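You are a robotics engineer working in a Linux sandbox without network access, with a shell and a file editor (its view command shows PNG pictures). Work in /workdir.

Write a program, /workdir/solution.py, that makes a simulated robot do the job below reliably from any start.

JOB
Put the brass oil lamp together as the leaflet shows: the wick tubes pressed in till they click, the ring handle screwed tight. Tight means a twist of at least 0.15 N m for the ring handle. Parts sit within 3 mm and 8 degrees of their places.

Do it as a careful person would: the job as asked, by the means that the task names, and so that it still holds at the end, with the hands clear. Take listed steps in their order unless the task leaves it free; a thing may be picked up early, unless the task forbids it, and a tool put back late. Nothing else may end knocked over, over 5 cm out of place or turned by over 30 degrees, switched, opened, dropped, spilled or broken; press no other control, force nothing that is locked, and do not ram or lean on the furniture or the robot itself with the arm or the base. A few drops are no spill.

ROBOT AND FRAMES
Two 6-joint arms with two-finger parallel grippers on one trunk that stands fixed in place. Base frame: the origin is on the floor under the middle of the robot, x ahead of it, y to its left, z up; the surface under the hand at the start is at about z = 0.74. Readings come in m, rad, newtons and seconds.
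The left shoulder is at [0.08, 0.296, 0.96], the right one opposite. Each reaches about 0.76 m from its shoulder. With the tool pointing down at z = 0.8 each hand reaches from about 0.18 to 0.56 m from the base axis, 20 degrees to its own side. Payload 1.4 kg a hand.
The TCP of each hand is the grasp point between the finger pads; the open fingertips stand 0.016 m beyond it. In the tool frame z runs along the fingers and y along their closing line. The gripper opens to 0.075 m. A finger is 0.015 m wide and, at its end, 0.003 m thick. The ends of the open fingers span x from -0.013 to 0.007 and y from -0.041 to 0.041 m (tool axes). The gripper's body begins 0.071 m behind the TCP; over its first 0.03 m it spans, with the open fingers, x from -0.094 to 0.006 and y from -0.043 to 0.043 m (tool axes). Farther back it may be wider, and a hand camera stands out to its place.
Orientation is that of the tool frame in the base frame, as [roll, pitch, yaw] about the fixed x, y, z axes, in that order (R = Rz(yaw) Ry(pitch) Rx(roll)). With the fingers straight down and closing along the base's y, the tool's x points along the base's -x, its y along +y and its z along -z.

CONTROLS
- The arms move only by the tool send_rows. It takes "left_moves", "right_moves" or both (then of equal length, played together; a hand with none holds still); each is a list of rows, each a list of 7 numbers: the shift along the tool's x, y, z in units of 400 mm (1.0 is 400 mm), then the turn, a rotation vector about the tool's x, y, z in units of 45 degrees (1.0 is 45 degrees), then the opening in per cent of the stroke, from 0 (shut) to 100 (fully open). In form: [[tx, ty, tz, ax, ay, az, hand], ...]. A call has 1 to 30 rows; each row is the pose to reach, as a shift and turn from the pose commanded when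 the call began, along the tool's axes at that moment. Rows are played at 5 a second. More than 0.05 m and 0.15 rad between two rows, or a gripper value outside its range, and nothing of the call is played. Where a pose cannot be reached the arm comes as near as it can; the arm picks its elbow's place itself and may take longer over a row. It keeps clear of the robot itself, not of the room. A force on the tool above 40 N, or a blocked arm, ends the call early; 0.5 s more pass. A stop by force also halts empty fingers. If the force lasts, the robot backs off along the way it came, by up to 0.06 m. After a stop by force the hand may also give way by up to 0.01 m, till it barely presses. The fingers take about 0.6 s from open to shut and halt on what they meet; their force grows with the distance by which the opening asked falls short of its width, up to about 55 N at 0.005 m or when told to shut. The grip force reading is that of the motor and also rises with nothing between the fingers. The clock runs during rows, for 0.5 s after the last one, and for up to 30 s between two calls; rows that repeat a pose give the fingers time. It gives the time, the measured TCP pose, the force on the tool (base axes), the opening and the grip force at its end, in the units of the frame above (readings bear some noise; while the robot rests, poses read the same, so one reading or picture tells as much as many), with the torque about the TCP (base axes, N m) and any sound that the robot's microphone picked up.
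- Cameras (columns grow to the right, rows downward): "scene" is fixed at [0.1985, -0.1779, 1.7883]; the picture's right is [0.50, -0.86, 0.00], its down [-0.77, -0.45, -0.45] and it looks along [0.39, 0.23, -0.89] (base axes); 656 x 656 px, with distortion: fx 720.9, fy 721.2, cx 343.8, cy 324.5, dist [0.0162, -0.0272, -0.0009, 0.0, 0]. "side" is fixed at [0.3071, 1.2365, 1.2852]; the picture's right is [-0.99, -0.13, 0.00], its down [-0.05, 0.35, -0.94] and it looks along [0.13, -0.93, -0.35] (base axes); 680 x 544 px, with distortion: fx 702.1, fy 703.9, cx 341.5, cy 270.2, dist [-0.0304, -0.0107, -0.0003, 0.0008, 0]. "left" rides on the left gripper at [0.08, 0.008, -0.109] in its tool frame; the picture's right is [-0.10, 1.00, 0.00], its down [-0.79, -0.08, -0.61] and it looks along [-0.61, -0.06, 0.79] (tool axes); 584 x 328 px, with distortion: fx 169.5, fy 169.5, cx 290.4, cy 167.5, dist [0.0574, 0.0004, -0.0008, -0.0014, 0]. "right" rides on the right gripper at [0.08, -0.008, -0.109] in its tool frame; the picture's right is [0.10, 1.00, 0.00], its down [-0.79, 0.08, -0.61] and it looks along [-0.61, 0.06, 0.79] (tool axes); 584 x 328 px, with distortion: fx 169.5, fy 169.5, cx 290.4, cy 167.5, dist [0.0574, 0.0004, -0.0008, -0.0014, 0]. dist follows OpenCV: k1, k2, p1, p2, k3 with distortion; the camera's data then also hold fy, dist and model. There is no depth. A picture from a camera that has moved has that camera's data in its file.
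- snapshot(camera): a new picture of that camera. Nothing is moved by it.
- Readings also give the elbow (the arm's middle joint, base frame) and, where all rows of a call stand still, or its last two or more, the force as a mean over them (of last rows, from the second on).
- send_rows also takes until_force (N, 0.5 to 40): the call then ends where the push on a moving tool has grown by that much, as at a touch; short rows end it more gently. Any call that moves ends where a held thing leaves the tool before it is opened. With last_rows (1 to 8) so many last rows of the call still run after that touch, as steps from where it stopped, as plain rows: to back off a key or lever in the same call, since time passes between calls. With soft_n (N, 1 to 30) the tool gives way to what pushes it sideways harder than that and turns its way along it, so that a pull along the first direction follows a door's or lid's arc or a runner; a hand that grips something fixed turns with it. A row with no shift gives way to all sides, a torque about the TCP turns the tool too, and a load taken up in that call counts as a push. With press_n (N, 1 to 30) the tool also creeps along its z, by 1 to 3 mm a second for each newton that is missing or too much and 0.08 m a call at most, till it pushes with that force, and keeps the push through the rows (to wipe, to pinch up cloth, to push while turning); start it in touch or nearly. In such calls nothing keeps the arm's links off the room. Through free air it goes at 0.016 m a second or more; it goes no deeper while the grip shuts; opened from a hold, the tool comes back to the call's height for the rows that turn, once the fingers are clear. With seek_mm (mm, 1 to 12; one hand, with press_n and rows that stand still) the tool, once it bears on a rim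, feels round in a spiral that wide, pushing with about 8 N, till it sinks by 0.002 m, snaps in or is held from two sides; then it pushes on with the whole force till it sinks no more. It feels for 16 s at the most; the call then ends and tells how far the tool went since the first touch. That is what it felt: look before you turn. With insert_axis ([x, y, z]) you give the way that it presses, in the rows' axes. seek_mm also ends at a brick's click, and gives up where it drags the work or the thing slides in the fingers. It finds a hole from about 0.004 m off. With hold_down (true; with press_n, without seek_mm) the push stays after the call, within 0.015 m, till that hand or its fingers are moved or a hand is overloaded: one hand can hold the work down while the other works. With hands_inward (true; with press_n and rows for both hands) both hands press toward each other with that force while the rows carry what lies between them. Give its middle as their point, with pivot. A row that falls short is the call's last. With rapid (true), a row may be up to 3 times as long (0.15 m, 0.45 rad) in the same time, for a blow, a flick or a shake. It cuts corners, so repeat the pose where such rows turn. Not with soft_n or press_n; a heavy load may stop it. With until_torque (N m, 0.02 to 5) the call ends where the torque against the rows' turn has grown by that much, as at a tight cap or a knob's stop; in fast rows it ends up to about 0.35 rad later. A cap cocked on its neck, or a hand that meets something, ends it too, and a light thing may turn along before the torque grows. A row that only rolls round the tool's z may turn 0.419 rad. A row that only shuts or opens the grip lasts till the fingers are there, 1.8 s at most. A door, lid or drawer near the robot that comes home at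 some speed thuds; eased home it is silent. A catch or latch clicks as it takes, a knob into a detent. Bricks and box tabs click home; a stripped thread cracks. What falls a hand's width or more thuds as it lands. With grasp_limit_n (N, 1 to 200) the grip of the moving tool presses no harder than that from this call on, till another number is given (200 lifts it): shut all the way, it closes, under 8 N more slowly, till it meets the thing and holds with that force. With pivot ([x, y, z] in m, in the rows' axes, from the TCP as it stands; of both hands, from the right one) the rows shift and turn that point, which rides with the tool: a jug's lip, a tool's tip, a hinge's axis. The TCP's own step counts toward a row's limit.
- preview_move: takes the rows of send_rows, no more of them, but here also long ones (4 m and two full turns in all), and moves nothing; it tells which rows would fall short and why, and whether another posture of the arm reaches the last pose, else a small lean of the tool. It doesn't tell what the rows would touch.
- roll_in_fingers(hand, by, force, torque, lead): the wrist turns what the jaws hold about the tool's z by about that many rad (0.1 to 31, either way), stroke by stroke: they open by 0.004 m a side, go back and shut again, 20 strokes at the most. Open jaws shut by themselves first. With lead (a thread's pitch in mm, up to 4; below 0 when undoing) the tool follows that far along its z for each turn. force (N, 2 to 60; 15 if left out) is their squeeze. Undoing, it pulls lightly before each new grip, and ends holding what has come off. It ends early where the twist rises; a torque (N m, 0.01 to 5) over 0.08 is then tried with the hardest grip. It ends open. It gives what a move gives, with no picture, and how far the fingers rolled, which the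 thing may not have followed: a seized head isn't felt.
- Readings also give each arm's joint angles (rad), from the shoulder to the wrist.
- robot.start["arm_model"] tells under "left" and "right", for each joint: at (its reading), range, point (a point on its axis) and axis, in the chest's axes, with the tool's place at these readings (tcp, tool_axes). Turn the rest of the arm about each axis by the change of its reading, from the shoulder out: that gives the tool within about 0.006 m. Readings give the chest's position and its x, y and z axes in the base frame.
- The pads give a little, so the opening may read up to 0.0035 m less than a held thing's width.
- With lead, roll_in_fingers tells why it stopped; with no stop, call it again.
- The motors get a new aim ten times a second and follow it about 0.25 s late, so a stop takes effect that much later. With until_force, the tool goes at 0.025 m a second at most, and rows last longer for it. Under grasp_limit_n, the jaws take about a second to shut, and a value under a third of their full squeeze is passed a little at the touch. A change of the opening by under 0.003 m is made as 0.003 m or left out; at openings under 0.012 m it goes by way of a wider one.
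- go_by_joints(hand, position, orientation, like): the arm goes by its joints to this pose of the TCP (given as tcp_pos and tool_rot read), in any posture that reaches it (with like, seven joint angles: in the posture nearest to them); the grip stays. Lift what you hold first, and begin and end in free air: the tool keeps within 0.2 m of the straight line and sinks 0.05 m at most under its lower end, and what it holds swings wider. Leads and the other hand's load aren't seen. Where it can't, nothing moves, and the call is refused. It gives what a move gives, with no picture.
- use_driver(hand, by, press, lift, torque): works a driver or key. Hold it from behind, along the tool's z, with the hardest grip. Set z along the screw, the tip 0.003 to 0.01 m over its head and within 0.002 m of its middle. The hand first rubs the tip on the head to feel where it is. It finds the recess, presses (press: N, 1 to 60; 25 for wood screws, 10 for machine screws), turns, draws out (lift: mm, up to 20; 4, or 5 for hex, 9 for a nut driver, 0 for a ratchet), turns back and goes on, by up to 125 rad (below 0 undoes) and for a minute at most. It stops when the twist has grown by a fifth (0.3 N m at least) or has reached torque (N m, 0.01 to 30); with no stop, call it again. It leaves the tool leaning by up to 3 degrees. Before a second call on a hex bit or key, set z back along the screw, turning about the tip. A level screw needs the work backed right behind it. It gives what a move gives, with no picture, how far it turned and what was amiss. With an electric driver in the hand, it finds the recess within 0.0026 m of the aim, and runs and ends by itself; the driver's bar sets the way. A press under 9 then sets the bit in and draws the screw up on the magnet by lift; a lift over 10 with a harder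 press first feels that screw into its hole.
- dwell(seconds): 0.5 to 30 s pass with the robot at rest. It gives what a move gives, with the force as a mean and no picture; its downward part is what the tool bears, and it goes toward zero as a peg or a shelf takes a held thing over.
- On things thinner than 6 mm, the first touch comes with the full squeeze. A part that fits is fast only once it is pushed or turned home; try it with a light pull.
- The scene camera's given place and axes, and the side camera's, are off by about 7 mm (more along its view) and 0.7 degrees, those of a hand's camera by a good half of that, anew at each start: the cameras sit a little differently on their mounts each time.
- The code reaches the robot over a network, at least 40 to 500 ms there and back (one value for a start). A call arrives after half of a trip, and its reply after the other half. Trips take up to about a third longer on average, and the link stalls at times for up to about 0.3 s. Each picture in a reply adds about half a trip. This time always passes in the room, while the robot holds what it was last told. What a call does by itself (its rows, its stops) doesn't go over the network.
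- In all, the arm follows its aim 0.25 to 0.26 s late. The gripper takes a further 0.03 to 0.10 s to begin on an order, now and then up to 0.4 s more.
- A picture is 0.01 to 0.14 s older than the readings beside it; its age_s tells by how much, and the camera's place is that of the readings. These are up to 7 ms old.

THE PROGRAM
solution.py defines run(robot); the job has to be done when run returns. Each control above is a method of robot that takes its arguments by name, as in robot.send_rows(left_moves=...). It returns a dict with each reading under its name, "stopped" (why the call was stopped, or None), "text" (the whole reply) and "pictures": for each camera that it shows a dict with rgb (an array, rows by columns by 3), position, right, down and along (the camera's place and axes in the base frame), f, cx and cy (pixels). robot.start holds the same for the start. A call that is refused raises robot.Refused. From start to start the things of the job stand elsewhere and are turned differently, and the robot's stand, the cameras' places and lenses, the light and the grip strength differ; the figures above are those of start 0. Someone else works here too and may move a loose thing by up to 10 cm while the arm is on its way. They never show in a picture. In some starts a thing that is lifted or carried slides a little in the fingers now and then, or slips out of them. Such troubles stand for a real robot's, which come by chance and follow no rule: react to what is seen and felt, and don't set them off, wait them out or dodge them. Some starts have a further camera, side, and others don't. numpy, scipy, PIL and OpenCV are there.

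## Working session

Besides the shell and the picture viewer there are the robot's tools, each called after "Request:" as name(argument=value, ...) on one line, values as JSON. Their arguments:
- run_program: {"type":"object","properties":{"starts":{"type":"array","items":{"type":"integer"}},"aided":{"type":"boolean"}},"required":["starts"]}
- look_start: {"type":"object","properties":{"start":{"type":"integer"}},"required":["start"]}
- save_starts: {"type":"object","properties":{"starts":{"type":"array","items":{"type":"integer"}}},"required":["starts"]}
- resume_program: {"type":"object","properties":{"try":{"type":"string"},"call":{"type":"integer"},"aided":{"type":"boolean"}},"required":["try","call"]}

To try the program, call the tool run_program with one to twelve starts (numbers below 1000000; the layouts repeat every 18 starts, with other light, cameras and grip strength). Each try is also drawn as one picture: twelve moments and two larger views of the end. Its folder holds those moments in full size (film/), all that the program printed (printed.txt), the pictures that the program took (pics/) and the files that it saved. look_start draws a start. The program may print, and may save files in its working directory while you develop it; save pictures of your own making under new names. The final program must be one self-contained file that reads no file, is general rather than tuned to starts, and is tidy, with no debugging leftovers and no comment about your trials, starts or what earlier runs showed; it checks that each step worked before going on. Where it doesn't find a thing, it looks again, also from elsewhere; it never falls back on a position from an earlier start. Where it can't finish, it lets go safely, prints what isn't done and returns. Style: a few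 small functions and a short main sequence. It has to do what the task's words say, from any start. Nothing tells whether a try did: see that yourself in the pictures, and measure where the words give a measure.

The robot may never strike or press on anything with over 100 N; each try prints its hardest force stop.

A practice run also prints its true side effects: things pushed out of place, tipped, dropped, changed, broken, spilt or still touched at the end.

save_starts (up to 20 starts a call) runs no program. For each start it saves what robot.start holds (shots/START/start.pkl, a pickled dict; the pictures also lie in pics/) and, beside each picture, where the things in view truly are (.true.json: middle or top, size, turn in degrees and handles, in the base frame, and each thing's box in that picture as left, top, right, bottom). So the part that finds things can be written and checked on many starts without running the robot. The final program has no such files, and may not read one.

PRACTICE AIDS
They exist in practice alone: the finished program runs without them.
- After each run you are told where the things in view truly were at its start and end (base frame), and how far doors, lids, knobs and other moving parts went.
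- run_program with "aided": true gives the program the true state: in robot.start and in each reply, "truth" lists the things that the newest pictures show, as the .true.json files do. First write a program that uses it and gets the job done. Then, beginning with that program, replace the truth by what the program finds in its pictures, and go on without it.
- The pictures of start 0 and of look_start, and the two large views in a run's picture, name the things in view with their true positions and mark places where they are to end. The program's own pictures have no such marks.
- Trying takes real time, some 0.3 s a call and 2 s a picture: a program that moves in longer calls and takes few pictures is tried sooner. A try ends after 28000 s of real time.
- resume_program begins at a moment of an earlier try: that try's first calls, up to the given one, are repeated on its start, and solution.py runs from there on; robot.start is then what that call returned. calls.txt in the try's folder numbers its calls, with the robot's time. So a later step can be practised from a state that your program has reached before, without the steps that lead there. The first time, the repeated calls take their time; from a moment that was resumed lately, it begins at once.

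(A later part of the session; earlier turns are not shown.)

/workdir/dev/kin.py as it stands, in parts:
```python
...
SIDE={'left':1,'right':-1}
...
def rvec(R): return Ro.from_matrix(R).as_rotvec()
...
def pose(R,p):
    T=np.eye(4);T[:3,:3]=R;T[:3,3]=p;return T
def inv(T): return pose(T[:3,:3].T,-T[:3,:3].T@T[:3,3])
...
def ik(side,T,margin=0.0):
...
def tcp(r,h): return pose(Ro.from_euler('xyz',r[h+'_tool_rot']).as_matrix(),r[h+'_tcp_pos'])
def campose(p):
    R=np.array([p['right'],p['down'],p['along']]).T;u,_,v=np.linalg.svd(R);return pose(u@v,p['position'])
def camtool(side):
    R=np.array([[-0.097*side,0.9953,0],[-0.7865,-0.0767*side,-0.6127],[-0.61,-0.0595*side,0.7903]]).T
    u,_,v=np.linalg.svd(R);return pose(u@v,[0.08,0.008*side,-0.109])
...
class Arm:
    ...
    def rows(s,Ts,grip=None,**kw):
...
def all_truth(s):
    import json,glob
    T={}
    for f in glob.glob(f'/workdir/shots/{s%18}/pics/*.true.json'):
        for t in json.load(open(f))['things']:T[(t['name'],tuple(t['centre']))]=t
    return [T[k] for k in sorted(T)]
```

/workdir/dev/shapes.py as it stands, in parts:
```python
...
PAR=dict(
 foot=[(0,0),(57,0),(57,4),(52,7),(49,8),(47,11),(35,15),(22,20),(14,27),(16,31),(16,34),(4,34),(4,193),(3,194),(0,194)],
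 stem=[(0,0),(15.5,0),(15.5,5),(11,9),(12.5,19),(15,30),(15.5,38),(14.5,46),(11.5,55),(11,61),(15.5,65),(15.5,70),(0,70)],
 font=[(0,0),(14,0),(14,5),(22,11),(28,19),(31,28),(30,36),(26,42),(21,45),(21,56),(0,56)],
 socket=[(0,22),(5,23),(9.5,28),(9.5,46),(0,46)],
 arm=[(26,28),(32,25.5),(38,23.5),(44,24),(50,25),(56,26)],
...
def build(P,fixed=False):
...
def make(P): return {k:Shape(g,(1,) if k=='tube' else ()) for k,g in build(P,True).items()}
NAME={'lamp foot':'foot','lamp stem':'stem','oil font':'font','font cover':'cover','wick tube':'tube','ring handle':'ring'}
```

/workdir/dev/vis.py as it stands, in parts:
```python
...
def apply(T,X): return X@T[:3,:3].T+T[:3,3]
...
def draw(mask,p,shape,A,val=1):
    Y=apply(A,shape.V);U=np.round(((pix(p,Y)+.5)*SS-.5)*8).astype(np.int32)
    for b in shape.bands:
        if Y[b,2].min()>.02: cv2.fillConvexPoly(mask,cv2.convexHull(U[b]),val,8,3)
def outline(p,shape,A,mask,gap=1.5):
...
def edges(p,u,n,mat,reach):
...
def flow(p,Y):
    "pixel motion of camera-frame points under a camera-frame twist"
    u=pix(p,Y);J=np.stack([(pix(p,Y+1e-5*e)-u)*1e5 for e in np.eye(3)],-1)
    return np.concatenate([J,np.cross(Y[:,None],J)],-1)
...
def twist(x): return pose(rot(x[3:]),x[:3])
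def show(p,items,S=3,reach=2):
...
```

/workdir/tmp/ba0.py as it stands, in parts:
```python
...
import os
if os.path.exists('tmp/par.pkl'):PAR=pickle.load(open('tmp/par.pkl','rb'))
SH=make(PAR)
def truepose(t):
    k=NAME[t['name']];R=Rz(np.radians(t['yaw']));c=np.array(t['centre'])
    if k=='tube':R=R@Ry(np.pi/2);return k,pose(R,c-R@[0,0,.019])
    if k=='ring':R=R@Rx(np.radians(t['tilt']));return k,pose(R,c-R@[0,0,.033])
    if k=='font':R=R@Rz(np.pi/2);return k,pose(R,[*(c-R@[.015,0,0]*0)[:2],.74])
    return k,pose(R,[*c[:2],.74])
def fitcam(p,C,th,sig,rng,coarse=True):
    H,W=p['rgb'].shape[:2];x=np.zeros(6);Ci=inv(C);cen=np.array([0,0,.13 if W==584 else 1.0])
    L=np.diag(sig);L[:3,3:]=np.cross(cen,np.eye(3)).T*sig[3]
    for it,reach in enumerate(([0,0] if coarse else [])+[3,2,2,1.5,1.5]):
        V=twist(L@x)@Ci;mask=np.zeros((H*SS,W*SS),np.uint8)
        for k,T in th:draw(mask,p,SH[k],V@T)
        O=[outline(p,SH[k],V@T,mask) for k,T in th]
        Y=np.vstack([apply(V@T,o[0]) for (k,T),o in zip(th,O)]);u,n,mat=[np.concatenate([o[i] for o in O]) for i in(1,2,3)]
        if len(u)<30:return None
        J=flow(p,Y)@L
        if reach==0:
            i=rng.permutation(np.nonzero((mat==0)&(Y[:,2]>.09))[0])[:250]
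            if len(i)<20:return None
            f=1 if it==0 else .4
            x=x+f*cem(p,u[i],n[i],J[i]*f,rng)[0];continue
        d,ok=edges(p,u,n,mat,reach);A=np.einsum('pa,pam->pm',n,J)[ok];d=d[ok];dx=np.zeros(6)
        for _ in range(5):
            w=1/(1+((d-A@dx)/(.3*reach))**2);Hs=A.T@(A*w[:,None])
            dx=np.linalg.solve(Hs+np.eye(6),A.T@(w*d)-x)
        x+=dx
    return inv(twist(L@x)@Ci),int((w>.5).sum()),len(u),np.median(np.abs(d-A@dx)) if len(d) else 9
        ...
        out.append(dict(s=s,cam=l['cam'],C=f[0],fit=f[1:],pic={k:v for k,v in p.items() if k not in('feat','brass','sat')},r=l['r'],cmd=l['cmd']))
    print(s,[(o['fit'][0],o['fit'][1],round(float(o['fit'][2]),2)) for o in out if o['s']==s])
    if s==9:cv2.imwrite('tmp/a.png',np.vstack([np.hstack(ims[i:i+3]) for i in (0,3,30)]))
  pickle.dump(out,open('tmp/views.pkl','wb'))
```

View /workdir/tmp/a.png

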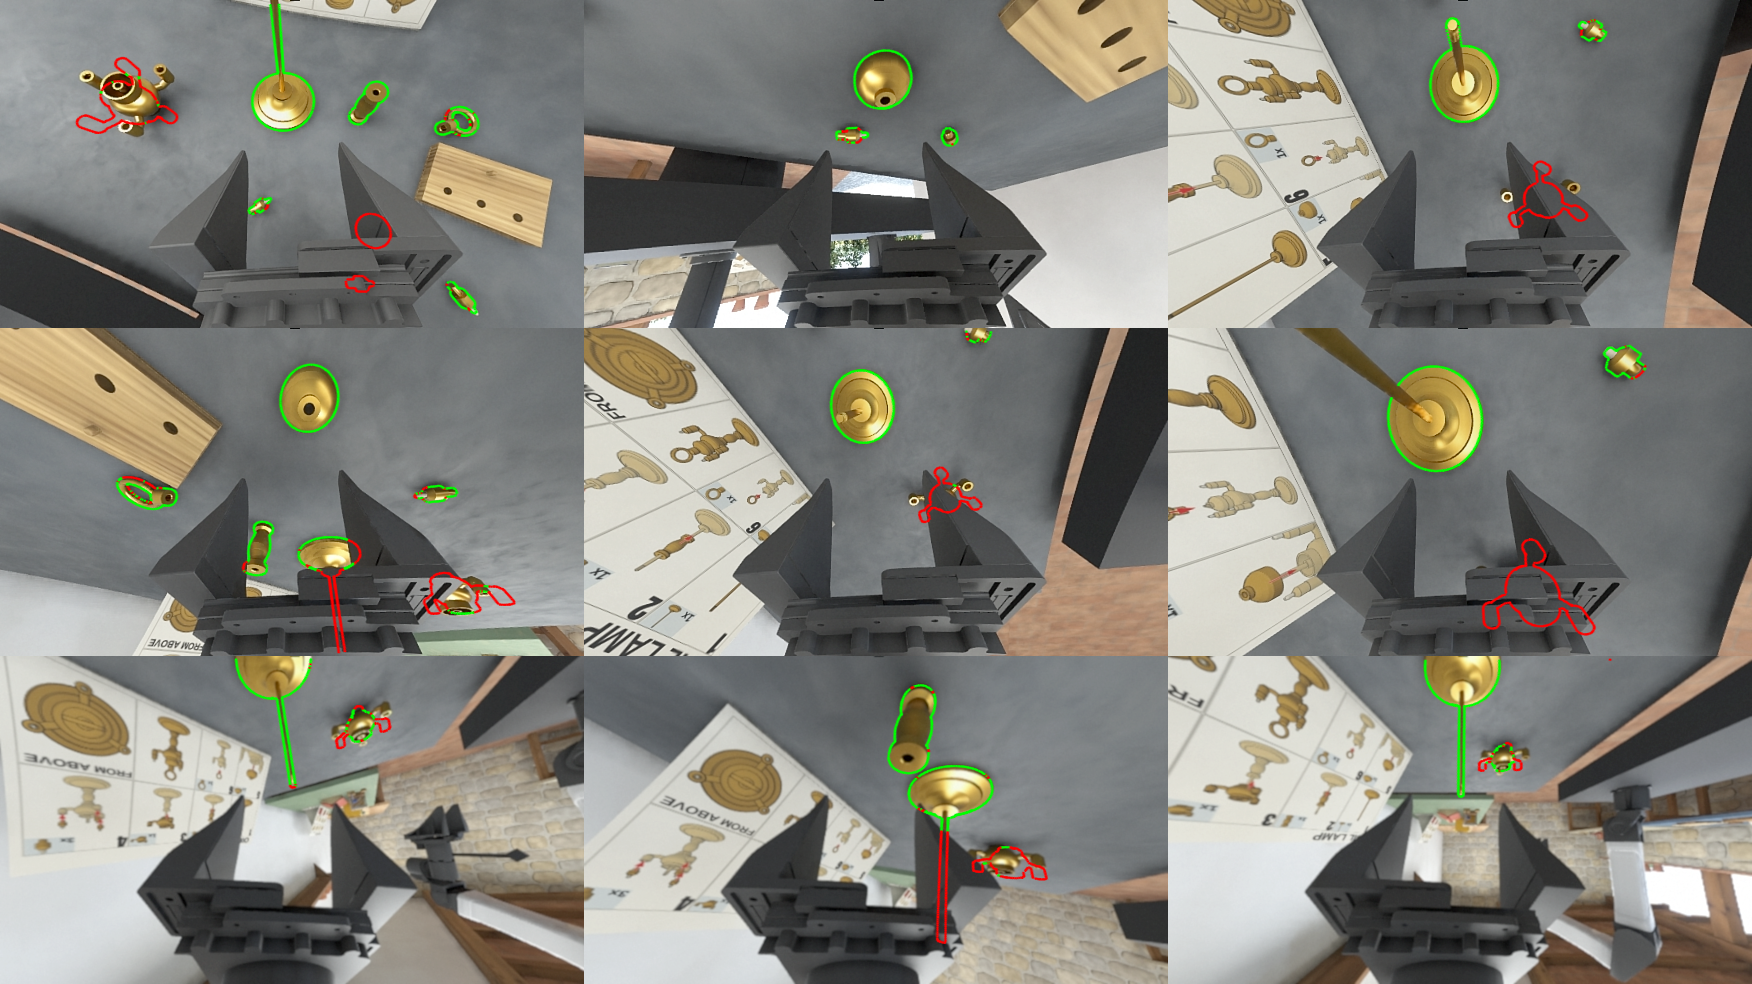

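```bash
cd /workdir; sed -i 's/R=R@Rz(np.pi\/2);return k,pose(R,\[\*(c-R@\[.015,0,0\]\*0)\[:2\],.74\])/R=R@Rz(-np.pi\/2);return k,pose(R,[*(c-R@[.015,0,0])[:2],.74])/' tmp/ba0.py
python - <<'E'
s=open('tmp/ba0.py').read()
s=s.replace("  pickle.dump(out,open('tmp/views.pkl','wb'))","""  for s in range(38):
    d=pickle.load(open(f'shots/{s}/start.pkl','rb'));th=[truepose(t) for t in all_truth(s) if t['name'] in NAME]
    for c in('side','scene'):
      p=d['pictures'][c];f=fitcam(p,campose(p),th,np.array([.012]*3+[.01]*3),rng)
      if f:out.append(dict(s=s,cam=c,C=f[0],fit=f[1:],pic={k:v for k,v in p.items() if k not in('feat','brass','sat')}))
  pickle.dump(out,open('tmp/views.pkl','wb'))""").replace("    print(s,[(o","    0 and print(s,[(o")
open('tmp/ba0.py','w').write(s)
E
python tmp/ba0.py
cat > tmp/ba1.py <<'E'
import sys;sys.path.insert(0,'dev');sys.path.insert(0,'tmp')
from ba0 import *
import scipy.sparse as sp, scipy.sparse.linalg as sl, copy
V=[v for v in pickle.load(open('tmp/views.pkl','rb')) if v['fit'][0]>60 and v['fit'][2]<.42]
print(len(V))
P={k:np.array(v,float) for k,v in PAR.items()};P0=copy.deepcopy(P)
FIX={('foot',1,0),('foot',2,0)}
free=[(k,i,j) for k in P for i in range(len(P[k])) for j in(0,1) if not(P[k][i,j]==0) and (k,i,j) not in FIX]
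TH={s:[list(truepose(t)) for t in all_truth(s) if t['name'] in NAME] for s in range(18)}
TH0=copy.deepcopy(TH)
ns=len(free);po={};n=ns
for s in TH:
    for i in range(len(TH[s])):po[s,i]=n;n+=6
co=n;n+=7*len(V)
for v in V:v['bias']=0
for it in range(7):
    SH=make(P);base={k:SH[k].V for k in SH};dV={k:[] for k in SH}
    for a,(k,i,j) in enumerate(free):
        Q=copy.deepcopy(P);Q[k][i,j]+=.01;G=build(Q,True)
        for m in G:
            d=(np.vstack([g.reshape(-1,3) for g in G[m]])-base[m])*100
            if np.abs(d).max()>0:dV[m].append((a,d))
    Hm=np.zeros((n,n));b=np.zeros(n);allr={k:[] for k in SH};reach=2 if it<2 else 1.5
    for vi,v in enumerate(V):
        p=v['pic'];H,W=p['rgb'].shape[:2];Ci=inv(v['C']);th=TH[v['s']%18];mask=np.zeros((H*SS,W*SS),np.uint8)
        for k,T in th:draw(mask,p,SH[k],Ci@T)
        v['n']=0;v['res']=[]
        for i,(k,T) in enumerate(th):
            A=Ci@T;X,u,nn,mat,e,t=outline(p,SH[k],A,mask)
            if len(u)<8:continue
            d,ok=edges(p,u,nn,mat,reach)
            if ok.mean()<.4:continue
            Y=apply(A,X);Jc=np.einsum('pa,pam->pm',nn,flow(p,Y));Jw=Jc[:,:3]@Ci[:3,:3];Jo=Jc[:,:3]@A[:3,:3]
            Jp=np.c_[Jw,np.cross((X-SH[k].mid)@T[:3,:3].T,Jw)]
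            E=SH[k].E[e];Js=np.array([((D[E[:,0]]*(1-t)+D[E[:,1]]*t)*Jo).sum(1) for a,D in dV[k]]).T
            J=np.c_[Js,Jp,Jc,np.ones(len(d))];idx=np.r_[[a for a,_ in dV[k]],po[v['s']%18,i]+np.arange(6),co+7*vi+np.arange(7)]
            d=d-v['bias'];w=ok/(1+(d/(.6 if it<3 else .35))**2)**2/.5**2
            Hm[np.ix_(idx,idx)]+=J.T@(J*w[:,None]);b[idx]+=J.T@(w*d);allr[k].append(d[ok]);v['n']+=int((w>2).sum());v['res']+=list(d[ok])
        v['H']=Hm[co+7*vi:co+7*vi+7,co+7*vi:co+7*vi+7].copy()
        sg=np.r_[[.01]*3,[.03]*3,.15];k=co+7*vi+np.arange(7);Hm[k,k]+=1/sg**2;b[k[6]]-=v['bias']/.15**2
    for a,(k,i,j) in enumerate(free):Hm[a,a]+=1/1.5**2+1/.4**2;b[a]+=(P0[k][i,j]-P[k][i,j])/1.5**2
    for (s,i),o in po.items():
        k,T=TH[s][i];T0=TH0[s][i][1];m=SH[k].mid
        sg=np.r_[[.0004,.0004,.00001],[1e-5,1e-5,.01]] if k not in('tube','ring') else np.r_[[.0007,.0007,.0002],[.003,.003,.02]] if k=='tube' else np.r_[[.002]*3,[.2]*3]
        if k=='font':sg[:2]=.002
        e=np.r_[apply(T0,m)-apply(T,m),rvec(T0[:3,:3]@T[:3,:3].T)];kk=o+np.arange(6);Hm[kk,kk]+=1/sg**2;b[kk]+=e/sg**2
    x=np.linalg.solve(Hm,b)
    for a,(k,i,j) in enumerate(free):P[k][i,j]+=x[a]
    for (s,i),o in po.items():
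        k,T=TH[s][i];m=SH[k].mid;R=rot(x[o+3:o+6])@T[:3,:3];TH[s][i][1]=pose(R,apply(T,m)+x[o:o+3]-R@m)
    for vi,v in enumerate(V):v['C']=inv(twist(x[co+7*vi:co+7*vi+6])@inv(v['C']));v['bias']+=x[co+7*vi+6]
    print(it,{k:round(float(np.median(np.abs(np.concatenate(r)))),3) for k,r in allr.items()},flush=True)
for k in P:print(k,np.round(P[k],1).tolist())
for c in('left','right','side','scene'):print(c,np.round([np.mean([v['bias'] for v in V if v['cam']==c and v['s']==s]) for s in(2,9,13)],2))
pickle.dump(P,open('tmp/par.pkl','wb'))
for v in V:v['pic']={k:a for k,a in v['pic'].items() if k not in('feat','brass','sat')}
pickle.dump((V,TH),open('tmp/ba.pkl','wb'))
E
time python tmp/ba1.py
```

```text
164
0 {'foot': 0.211, 'stem': 0.456, 'font': 0.511, 'cover': 0.285, 'tube': 0.667, 'ring': 0.517}
1 {'foot': 0.157, 'stem': 0.282, 'font': 0.448, 'cover': 0.214, 'tube': 0.533, 'ring': 0.4}
2 {'foot': 0.142, 'stem': 0.206, 'font': 0.375, 'cover': 0.188, 'tube': 0.409, 'ring': 0.319}
3 {'foot': 0.14, 'stem': 0.175, 'font': 0.342, 'cover': 0.176, 'tube': 0.355, 'ring': 0.304}
4 {'foot': 0.137, 'stem': 0.165, 'font': 0.324, 'cover': 0.172, 'tube': 0.337, 'ring': 0.291}
5 {'foot': 0.138, 'stem': 0.159, 'font': 0.304, 'cover': 0.169, 'tube': 0.32, 'ring': 0.285}
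6 {'foot': 0.148, 'stem': 0.155, 'font': 0.283, 'cover': 0.163, 'tube': 0.309, 'ring': 0.275}
foot [[0.0, 0.0], [57.0, 0.0], [57.0, 7.9], [53.8, 9.5], [49.3, 8.6], [56.5, 8.4], [35.5, 16.1], [22.4, 20.8], [14.6, 28.5], [16.7, 31.6], [16.9, 34.9], [3.8, 36.1], [3.9, 193.1], [3.1, 194.9], [0.0, 194.8]]
stem [[0.0, 0.0], [15.0, 0.0], [15.3, 7.2], [10.3, 10.4], [11.1, 17.7], [14.9, 30.8], [15.1, 37.5], [13.2, 45.4], [10.3, 54.5], [12.4, 59.8], [14.5, 62.2], [15.2, 70.4], [0.0, 70.0]]
font [[0.0, 0.0], [15.0, 0.0], [15.2, 4.2], [22.9, 10.6], [29.7, 18.8], [33.3, 28.8], [32.5, 36.3], [27.3, 42.0], [23.4, 45.2], [20.9, 55.7], [0.0, 56.0]]
socket [[0.0, 21.7], [4.1, 20.5], [9.2, 27.0], [9.5, 46.5], [0.0, 46.0]]
arm [[26.1, 28.3], [32.0, 25.2], [38.0, 23.2], [44.1, 22.8], [50.1, 23.6], [56.1, 24.6]]
armr [[5.0, 60.3]]
cover [[0.0, 0.0], [25.0, 0.0], [24.6, 8.5], [23.5, 11.5], [19.3, 15.7], [11.7, 18.8], [9.0, 21.5], [8.9, 25.5], [0.0, 25.0]]
tube [[0.0, 0.0], [3.5, 0.0], [4.6, 1.5], [5.1, 11.3], [8.6, 10.9], [8.6, 23.6], [3.2, 28.7], [0.0, 29.9]]
wick [[0.0, 29.0], [3.0, 29.0], [3.3, 35.2], [2.0, 37.8], [0.0, 38.6]]
nut [[0.0, 0.0], [11.0, 0.0], [10.1, 15.2], [6.1, 18.0], [0.0, 18.0]]
loop [[21.0, 39.9], [3.5, 0.0]]
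left [-0.17 -0.04 -0.15]
right [-0.12 -0.15 -0.05]
side [-0.07  0.02  0.  ]
scene [  nan   nan -0.13]
numpy/_core/fromnumeric.py:3860: RuntimeWarning: Mean of empty slice.
  return _methods._mean(a, axis=axis, dtype=dtype,
numpy/_core/_methods.py:144: RuntimeWarning: invalid value encountered in scalar divide
  ret = ret.dtype.type(ret / rcount)

real	0m15.622s
user	0m15.041s
sys	0m0.772s
```

```bash
cd /workdir; python - <<'E'
import pickle,numpy as np
P=pickle.load(open('tmp/par.pkl','rb'))
P['foot']=np.array([(0,0),(57,0),(57,6),(54,9),(47,12.5),(35,16),(22,21),(14,28),(16.5,31),(16.5,34),(4,34),(4,192.5),(3,194),(0,194)],float)
pickle.dump(P,open('tmp/par.pkl','wb'))
E
sed -i 's/for it in range(7)/for it in range(12)/; s/FIX={.*/FIX={("foot",1,0),("foot",2,0),("foot",13,1),("foot",12,1),("stem",11,1),("stem",12,1),("font",9,1),("font",10,1),("cover",7,1),("cover",8,1),("wick",4,1)}/' tmp/ba1.py
python - <<'E'
import pickle
P=pickle.load(open('tmp/par.pkl','rb'))
P['stem'][11:,1]=70;P['font'][9:,1]=56;P['cover'][7:,1]=25;P['wick'][4,1]=38
pickle.dump(P,open('tmp/par.pkl','wb'))
E
for i in 1 2; do python tmp/ba0.py; python tmp/ba1.py 2>/dev/null | tail -17 > tmp/o.txt; done; cat tmp/o.txt
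cat > tmp/v4.py <<'E'
import sys;sys.path.insert(0,'dev');sys.path.insert(0,'tmp')
from ba0 import *
V,TH=pickle.load(open('tmp/ba.pkl','rb'));rows=[]
for name in SH:
    c=[]
    for v in V:
        for k,T in TH[v['s']%18]:
            if k!=name:continue
            A=inv(v['C'])@T;Y=apply(A,SH[k].mid);u=pix(v['pic'],Y);H,W=v['pic']['rgb'].shape[:2]
            if Y[2]<.07 or not(60<u[0]<W-60 and 30<u[1]<(130 if W==584 else H-30)) or (v['s']==13 and v['cam']=='left'):continue
            c.append((v['pic']['f']/np.linalg.norm(Y),v,A,u))
    c.sort(key=lambda a:-a[0]);row=[]
    for sc,v,A,u in c[:8:2]+c[1:4:2]:
        r=SH[name].rad*sc*1.15+3;S=int(np.ceil(150/r))+1;im=show(v['pic'],[(SH[name],A)],S)
        row.append(cv2.resize(cv2.getRectSubPix(im,(int(2*r*S),)*2,tuple((u+.5)*S)),(300,300),interpolation=cv2.INTER_AREA))
    rows.append(np.hstack(row))
cv2.imwrite('tmp/a.png',np.vstack(rows))
E
python tmp/v4.py
```

```text
10 {'foot': 0.12, 'stem': 0.157, 'font': 0.206, 'cover': 0.172, 'tube': 0.294, 'ring': 0.232}
11 {'foot': 0.12, 'stem': 0.157, 'font': 0.205, 'cover': 0.172, 'tube': 0.296, 'ring': 0.23}
foot [[0.0, 0.0], [57.0, 0.0], [57.0, 4.8], [56.6, 8.4], [47.3, 12.2], [34.6, 16.4], [21.4, 22.2], [14.7, 28.4], [16.6, 31.5], [17.0, 34.8], [3.8, 38.6], [3.8, 191.9], [3.0, 194.0], [0.0, 194.0]]
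stem [[0.0, 0.0], [15.0, 0.0], [15.3, 7.3], [10.7, 11.2], [10.6, 16.0], [15.0, 30.8], [15.1, 37.4], [13.5, 44.1], [10.3, 54.1], [12.7, 59.8], [14.5, 61.6], [15.2, 70.0], [0.0, 70.0]]
font [[0.0, 0.0], [12.7, 0.0], [18.5, 3.7], [23.3, 10.2], [30.3, 18.7], [33.8, 27.3], [33.1, 35.3], [30.1, 39.5], [25.1, 43.4], [19.6, 56.0], [0.0, 56.0]]
socket [[0.0, 20.6], [3.9, 20.0], [9.1, 26.4], [9.6, 46.1], [0.0, 46.0]]
arm [[26.4, 28.5], [33.5, 23.8], [37.3, 22.9], [43.9, 21.8], [50.1, 23.3], [56.2, 24.4]]
armr [[5.2, 60.2]]
cover [[0.0, 0.0], [25.0, 0.0], [24.2, 9.7], [23.6, 11.2], [19.7, 15.2], [11.4, 18.5], [9.0, 21.1], [9.2, 25.0], [0.0, 25.0]]
tube [[0.0, 0.0], [3.5, 0.0], [4.6, 1.9], [4.6, 10.6], [8.5, 10.7], [8.5, 23.2], [3.0, 28.2], [0.0, 29.7]]
wick [[0.0, 29.0], [3.1, 29.6], [3.3, 35.3], [1.9, 37.9], [0.0, 38.0]]
nut [[0.0, 0.0], [11.0, 0.0], [9.8, 15.3], [6.2, 18.1], [0.0, 18.0]]
loop [[20.7, 40.3], [3.2, 0.0]]
left [-0.12 -0.02 -0.1 ]
right [-0.07 -0.14 -0.04]
side [-0.07  0.02  0.  ]
scene [-0.17 -0.24 -0.22]
```

View /workdir/tmp/a.png

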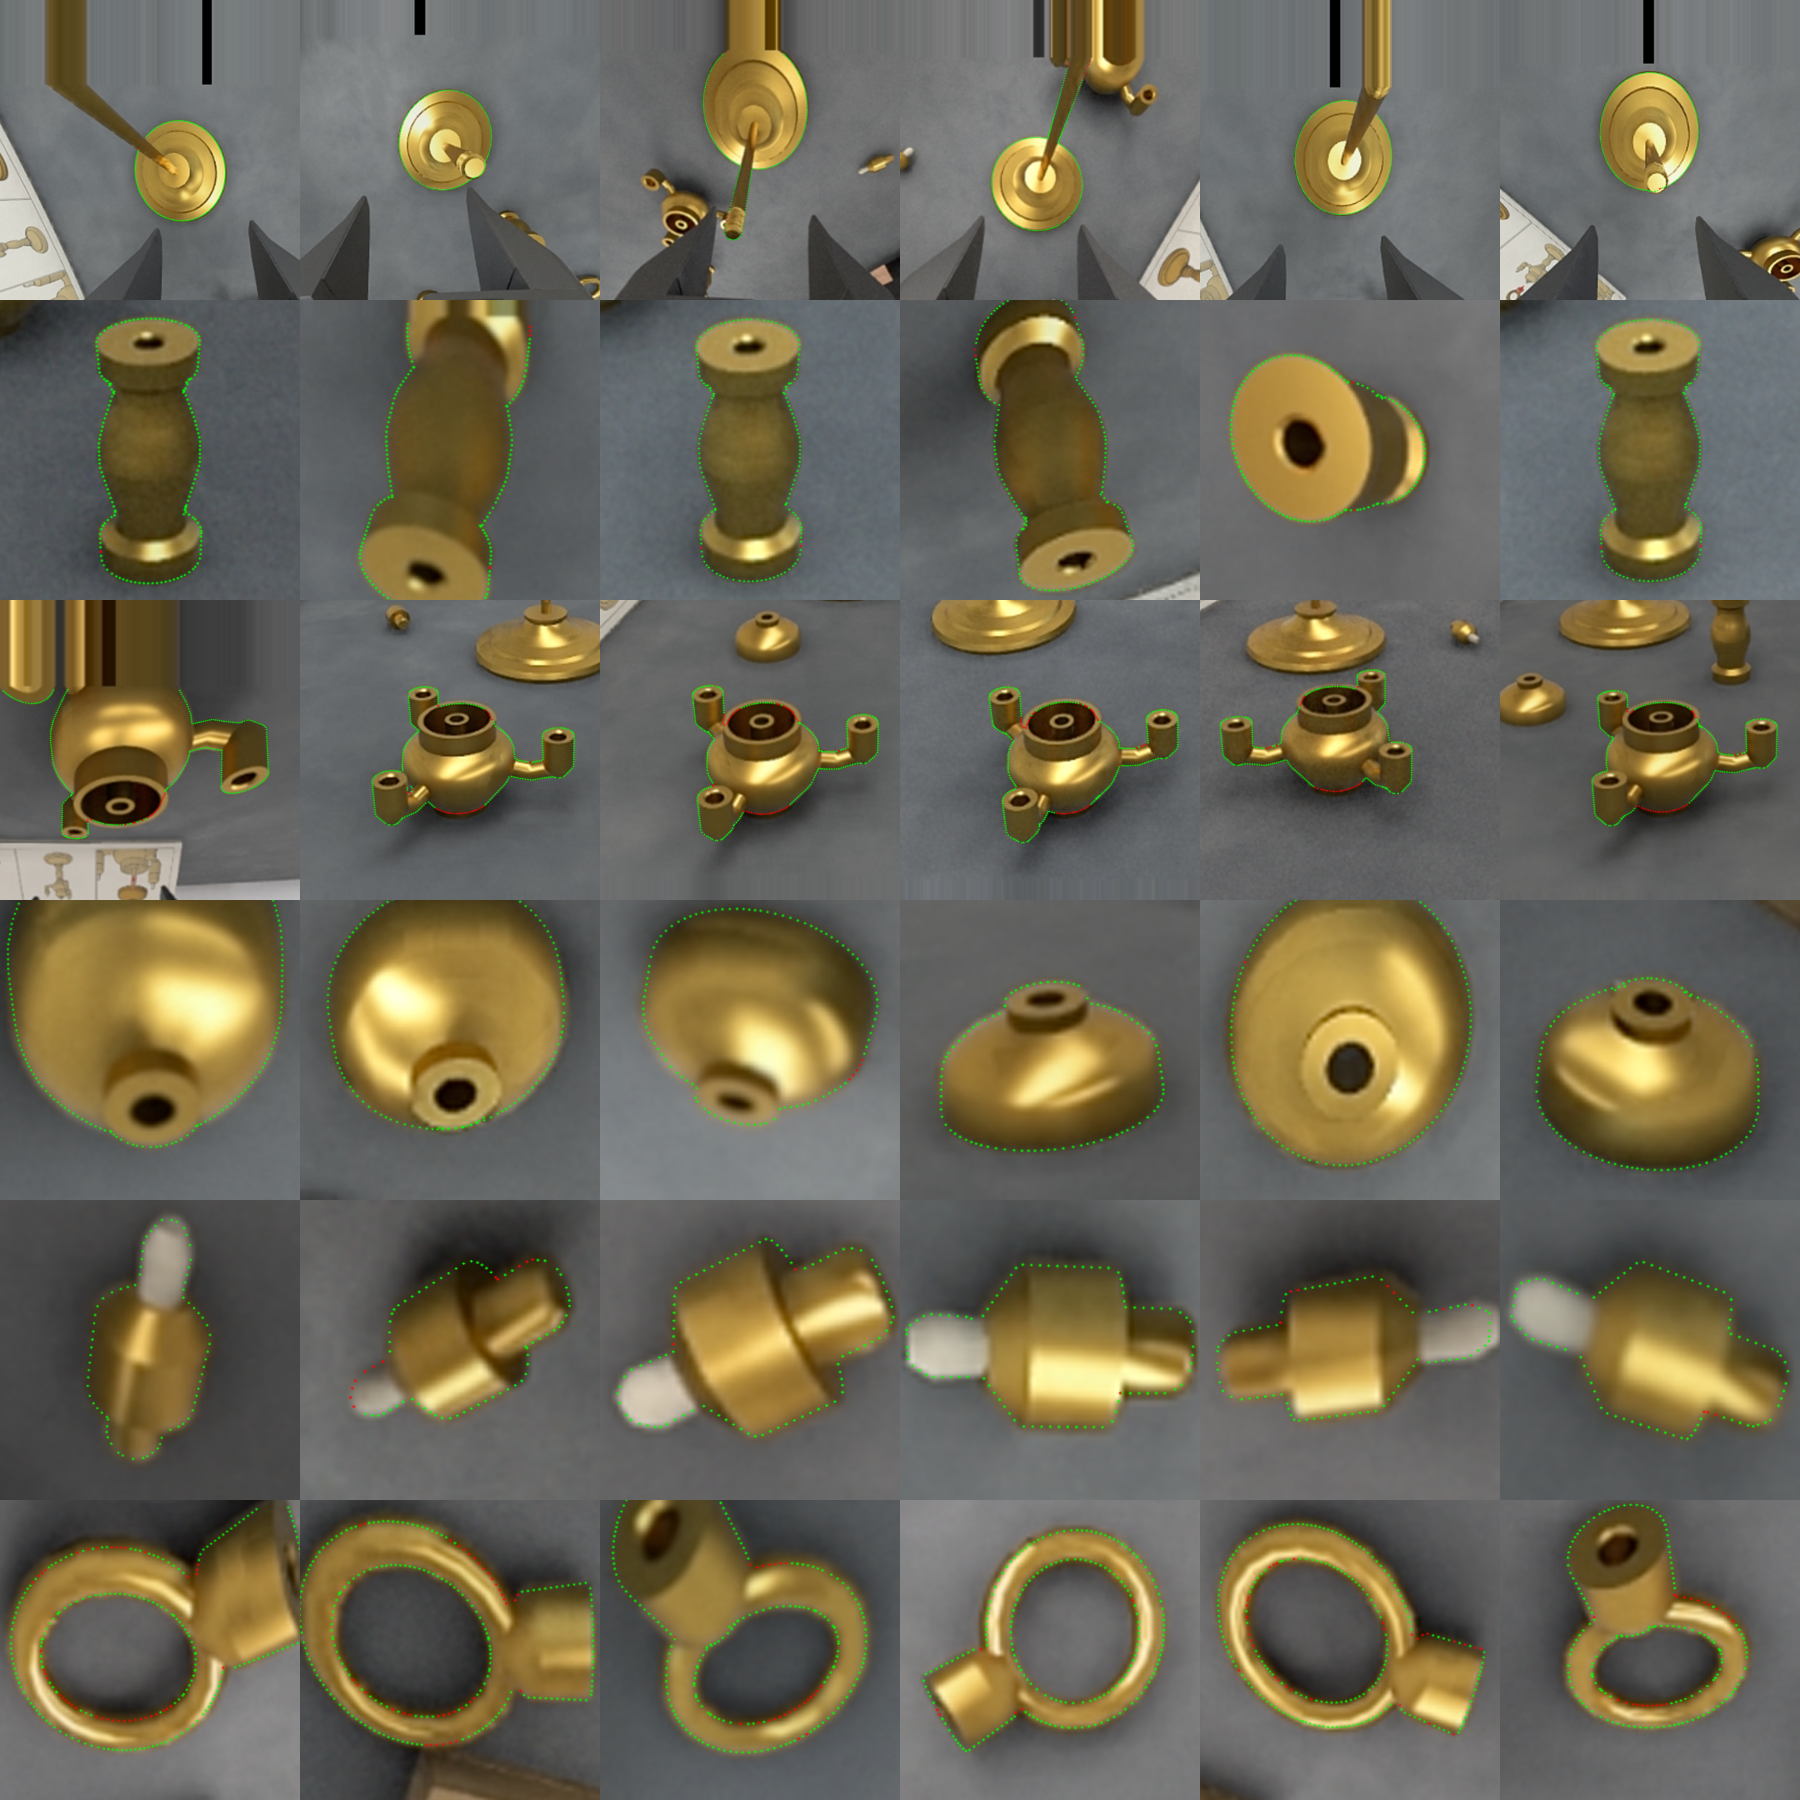

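```bash
cd /workdir; cat > tmp/ke.py <<'E'
import sys;sys.path.insert(0,'dev')
from vis import *
from scipy.optimize import least_squares
V,TH=pickle.load(open('tmp/ba.pkl','rb'))
def data(s,h):
    D=[]
    for v in V:
        if v['s']==s and v['cam']==h and v['n']>80:
            H=v['H'].copy();H[6,6]+=1/.15**2;H=H[:6,:6]-np.outer(H[:6,6],H[6,:6])/H[6,6]
            C=np.linalg.inv(H+np.eye(6)*1e2)*2
            D.append(dict(C=v['C'],cov=C,q=ik(SIDE[h],tcp(v['r'],h),-1),T=tcp(v['r'],h),Cr=campose(v['pic']),qc=ik(SIDE[h],v['cmd'],-1)))
    return D
if __name__=='__main__':
  for s in(2,9):
    for h in SIDE:
        print(s,h)
        for d in data(s,h)[:13]:
            Tt=d['C']@inv(camtool(SIDE[h]));Tr=d['Cr']@inv(camtool(SIDE[h]));qt=ik(SIDE[h],Tt,-1)
            print(d['q'].round(2),'dp',((Tt[:3,3]-Tr[:3,3])*1000).round(1),'dr',np.degrees(rvec(Tr[:3,:3].T@Tt[:3,:3])).round(1),'dq',None if qt is None else np.degrees(qt-d['q']).round(1),'sd',np.degrees(np.sqrt(np.diag(d['cov'])[3:].max())).round(2))
E
python tmp/ke.py
```

```text
2 left
[-0.52  0.75  1.03  0.89 -0.65 -0.92] dp [ 4.6  8.  -6.7] dr [1.4 1.7 0.3] dq [ 0.9  2.8 -4.4  4.8  0.3 -2.9] sd 0.11
[-0.45  0.71  1.38  0.68 -0.14 -0.71] dp [ 1.3  7.6 -3. ] dr [1.4 1.9 1.8] dq [ 0.8  1.6 -2.7  3.5  0.  -2.9] sd 0.1
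[-1.27  1.15  0.63  1.35  0.78 -1.35] dp [ 7.1  2.3 -4.1] dr [1.9 1.1 4.5] dq [ 0.7  3.2 -5.1  4.1  0.8 -3.5] sd 0.09
[-0.28  0.77  1.33  0.66 -0.43 -0.9 ] dp [ 2.1  6.8 -4. ] dr [1.6 1.5 0.8] dq [ 0.7  2.1 -3.7  4.2  0.  -2.5] sd 0.12
[-0.53  0.54  1.46  0.49 -0.61 -0.56] dp [ 4.7  9.2 -8.5] dr [0.7 2.1 0.4] dq [ 1.   1.8 -2.4  3.8  0.1 -3. ] sd 0.12
[ 0.26  0.61  1.85  0.61 -0.29  1.16] dp [-5.4 -4.5  1.1] dr [-3.2  0.5 -0.1] dq [-0.8  0.8 -2.3  4.4  0.8 -0.1] sd 3.04
[-0.35  0.77  0.8   1.34 -0.33  1.9 ] dp [-4.2  3.  -4.2] dr [-2.5 -2.1  1.1] dq [-0.1  3.7 -7.   6.4  1.2 -2. ] sd 0.1
[-1.02  0.77  1.48  0.4   0.28  0.07] dp [ 4.6 14.  -6.8] dr [-1.1  2.5  3.4] dq [ 0.8  0.7 -0.2  1.9  0.7 -3.4] sd 0.07
[-0.9   0.95  0.56  1.12  0.59  0.86] dp [-1.7  9.9 -8.8] dr [-2.3  0.5  4.3] dq [ 0.   1.3 -1.1  2.4  1.2 -2.9] sd 0.2
[-0.23  1.03  0.8   1.32  0.19 -0.22] dp [0.2 4.6 1.9] dr [0.3 1.9 2.5] dq [ 0.3  3.  -5.9  4.7  0.2 -2.4] sd 0.07
[-0.25  0.53  1.38  0.99 -0.59  1.99] dp [-2.   3.  -3.5] dr [-2.1 -2.   0.3] dq [ 0.2  2.2 -4.1  5.2  0.9 -2.3] sd 0.09
[-0.78  0.64  1.76  0.48 -0.07  1.33] dp [ 0.1 13.6 -5.9] dr [-3.3 -0.6  2. ] dq [ 0.7  0.9 -1.4  3.5  1.3 -2.9] sd 0.1
[-0.56  0.57  1.18  0.77 -0.48 -0.79] dp [ 3.8  8.5 -7.6] dr [1.4 1.8 0.9] dq [ 0.9  1.7 -2.3  3.4 -0.1 -2.9] sd 0.11
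2 right
[0.09 0.29 1.79 0.57 0.78 0.83] dp [-4.7 -5.7  7.7] dr [ 0.2 -1.3 -1.2] dq [-1.1 -2.1  1.7 -0.1  1.3  1.6] sd 0.16
[-0.11  0.47  1.88  0.71  0.08  1.07] dp [-2.5 -2.2  5.2] dr [ 0.6 -1.8  0. ] dq [-1.  -2.1  1.9 -1.2  1.4  1. ] sd 0.1
[ 0.68  0.68  0.97  1.14 -0.13  0.31] dp [-7.1  2.5  3.6] dr [-0.7 -1.2 -0.2] dq [ 0.5 -2.4  3.3 -1.8  0.9 -0.1] sd 0.12
[-0.36  0.38  2.    0.57  0.46  0.63] dp [-3.1 -4.   6.8] dr [-0.3 -1.9 -0.6] dq [-1.4 -1.9  1.5 -0.5  1.7  1.5] sd 0.04
[0.18 0.4  1.56 0.85 0.77 1.28] dp [-3.  -5.4  7.8] dr [ 0.8 -0.8 -1.1] dq [-0.9 -2.1  1.7 -0.4  0.7  1.3] sd 0.1
[ 0.02  0.6   1.94 -0.25  0.2   0.2 ] dp [-5.7 -1.4  6.8] dr [-1.1 -1.4 -0.6] dq [-0.6 -1.9  2.6 -1.8  1.9  0.8] sd 0.05
[-0.11  0.43  1.83  0.82  0.7  -1.96] dp [-1.3 -7.5  7.4] dr [-1.   2.4 -1.2] dq [-1.6 -1.1  1.3 -1.1  2.1  2. ] sd 0.16
[-0.63  0.37  2.13  0.64  0.17 -1.64] dp [ 1.5 -3.3  9.6] dr [-1.6  1.  -0.1] dq [-0.8 -1.6  0.2 -0.2  1.   0.6] sd 1.23
[ 0.86  0.8   1.05  1.12 -0.87 -1.25] dp [-6.5  5.3 -1.2] dr [-0.8  1.   0.6] dq [ 0.7 -0.5  0.9 -0.3  1.1 -1.1] sd 0.09
[0.42 0.69 1.2  0.93 0.55 1.1 ] dp [-3.5 -2.2  5.8] dr [ 0.5 -0.9 -1. ] dq [-0.3 -2.3  2.8 -1.5  0.6  0.8] sd 0.09
[ 0.02  0.37  1.76  0.89  0.57 -1.74] dp [-3.8 -5.2 11.2] dr [-1.7  1.7 -1.1] dq [-1.2 -2.5  2.  -1.1  1.7  1.2] sd 0.24
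[0.49 0.47 1.99 0.66 0.62 1.38] dp [-1.6 -2.3  4.3] dr [ 1.2 -0.9 -0.9] dq [-0.5 -2.   2.4 -1.8  0.6  0.5] sd 0.08
[ 0.33  0.56  1.35  1.16  0.12 -1.9 ] dp [-1.6  1.5  7.9] dr [-1.3  1.6 -0.3] dq [-0.1 -1.8  1.8 -1.7  1.1  0.2] sd 0.09
9 left
[-1.19  0.62  1.66  0.88  0.84 -1.42] dp [  4.6   5.1 -10.5] dr [0.8 1.4 1.4] dq [ 0.6  1.4  1.  -1.6  1.3 -1.1] sd 0.06
[-0.94  1.06  0.84  1.21 -0.52 -1.6 ] dp [ -3.9   2.  -10.3] dr [ 1.1  1.7 -0.3] dq [-0.8  0.2  1.3 -0.9  1.7  0.7] sd 0.29
[-0.07  0.64  1.28  1.17 -0.41  1.62] dp [ 1.6  4.9 -9.3] dr [-0.8 -0.7 -0.1] dq [ 0.4  1.5 -0.9  0.5  0.6 -0.7] sd 0.08
[-0.88  1.1   0.77  1.21  0.06  1.75] dp [  7.3   8.5 -12.7] dr [-1.1 -1.3  0.5] dq [ 0.8  2.3 -2.   1.   1.  -1.3] sd 0.08
[-0.23  0.63  1.03  1.44 -0.18  1.62] dp [-1.1  7.3 -7.7] dr [-0.1 -0.7  0.4] dq [ 0.6 -0.7  2.5 -1.6  0.5 -1. ] sd 0.23
[-0.13  0.56  1.83  0.61 -0.42  1.78] dp [ -0.4   5.8 -11.4] dr [-0.1  0.1 -0.1] dq [ 0.8  1.2  0.9 -1.7 -0.3 -0.9] sd 0.62
[-0.55  0.86  0.68  1.4  -0.04 -0.97] dp [ 1.9 -1.2 -5.8] dr [0.4 1.8 0.2] dq [-0.5  3.5 -5.3  3.1  1.4  0.2] sd 0.14
[-0.98  0.75  1.46  0.87  0.12 -0.05] dp [  4.9   1.3 -10.1] dr [-1.1  1.5  0.5] dq [ 0.1  2.6 -2.2  1.   1.1 -0.5] sd 0.08
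[-0.43  0.11  1.67  0.78 -0.18 -0.65] dp [ 1.7 -2.8 -5.7] dr [-0.1  1.3  0.4] dq [-0.9  1.3 -0.8  0.4  1.4  0.2] sd 0.11
[-0.78  0.52  1.84  0.73 -0.38 -1.08] dp [-1.7  1.7 -5.5] dr [0.6 2.2 0.1] dq [-0.8  1.1 -0.8  1.   1.7  0.1] sd 0.16
[-0.17  0.38  1.52  0.97 -0.23  1.81] dp [ 1.7  4.9 -9.7] dr [-0.7 -1.   0.3] dq [ 0.4  1.1 -0.1 -0.1  0.6 -0.8] sd 0.09
[-0.74  0.96  0.88  1.42  0.23 -1.29] dp [ 1.1  2.9 -8.6] dr [0.5 1.2 0.2] dq [-0.   0.7  0.8 -0.7  1.1 -0. ] sd 0.05
[-0.72  0.32  1.32  1.08  0.51  0.65] dp [ 7.7  2.3 -4.1] dr [-1.2  0.3  1.3] dq [ 0.6  2.1 -2.1  0.8  0.5 -1.3] sd 0.23
9 right
[ 0.96  0.7   1.11  0.82 -0.6  -0.73] dp [ 3.4 -2.4 -1.7] dr [ 1.   1.2 -1.2] dq [-0.5  1.8 -3.   2.8  0.3  0.7] sd 0.15
[-0.18  0.54  1.9   0.92  0.13 -0.02] dp [6.2 2.  3.8] dr [-0.7  0.9  0.4] dq [ 0.1  1.6 -2.9  2.4  0.6 -0.4] sd 0.08
[0.47 0.37 1.55 0.5  0.45 0.06] dp [ 1.3 -2.7  1.1] dr [0.1 1.5 0.9] dq [-0.5  1.1 -2.4  3.2  0.1  0.3] sd 0.12
[-0.31  0.12  2.5   0.67  0.69  1.68] dp [0.3 2.9 5.2] dr [-0.4 -1.1  1. ] dq [-0.1 -0.1 -0.8  1.6  1.  -0.3] sd 0.08
[0.44 0.37 1.47 0.65 0.57 0.33] dp [ 0.1 -1.2 -0.3] dr [-0.6  1.2  0.9] dq [-0.3  1.2 -2.1  2.7  0.3  0.3] sd 0.32
[0.49 0.78 1.27 0.56 0.17 0.64] dp [ 0.6 -2.6 -0.9] dr [-1.2  1.4  0.6] dq [-0.4  1.6 -3.1  3.4  0.2  0.1] sd 0.11
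[0.4  0.64 1.06 0.99 0.7  0.88] dp [-1.7 -1.7  3.6] dr [-0.9  0.8  1.1] dq [-0.2  1.2 -3.   3.5 -0.   0.2] sd 0.23
[ 0.89  0.88  0.77  1.12 -0.63 -1.41] dp [ 5.4 -5.6 -1.1] dr [ 1.6  0.5 -1. ] dq [-0.9  2.9 -5.4  4.   0.5  0.8] sd 0.15
[ 0.29  0.02  2.71 -0.23  0.53  0.84] dp [-2.2 -0.9  0.7] dr [-1.   0.6  0.9] dq [-0.4 -0.1 -0.7  2.4  0.4  0.1] sd 0.06
[ 0.86  0.97  0.46  1.34 -0.47 -0.86] dp [ 4.5 -4.6 -0.7] dr [ 1.3  1.  -0.6] dq None sd 0.19
[ 0.62  0.83  1.22  0.57 -0.55 -0.64] dp [ 3.7 -2.5 -0.3] dr [ 0.7  1.3 -0.9] dq [-0.6  1.9 -3.6  3.2  0.5  0.6] sd 0.06
[0.6  0.34 1.55 0.54 0.19 0.3 ] dp [-0.9 -0.9 -1.1] dr [-0.6  1.5  0.2] dq [-0.1  0.9 -1.5  2.3  0.   0.2] sd 0.19
[ 0.76  0.65  1.38  0.29 -0.1   0.05] dp [ 1.2 -4.3 -3.4] dr [-0.1  1.5 -0.1] dq [-0.5  0.7 -0.9  1.8  0.3  0.3] sd 0.15
```

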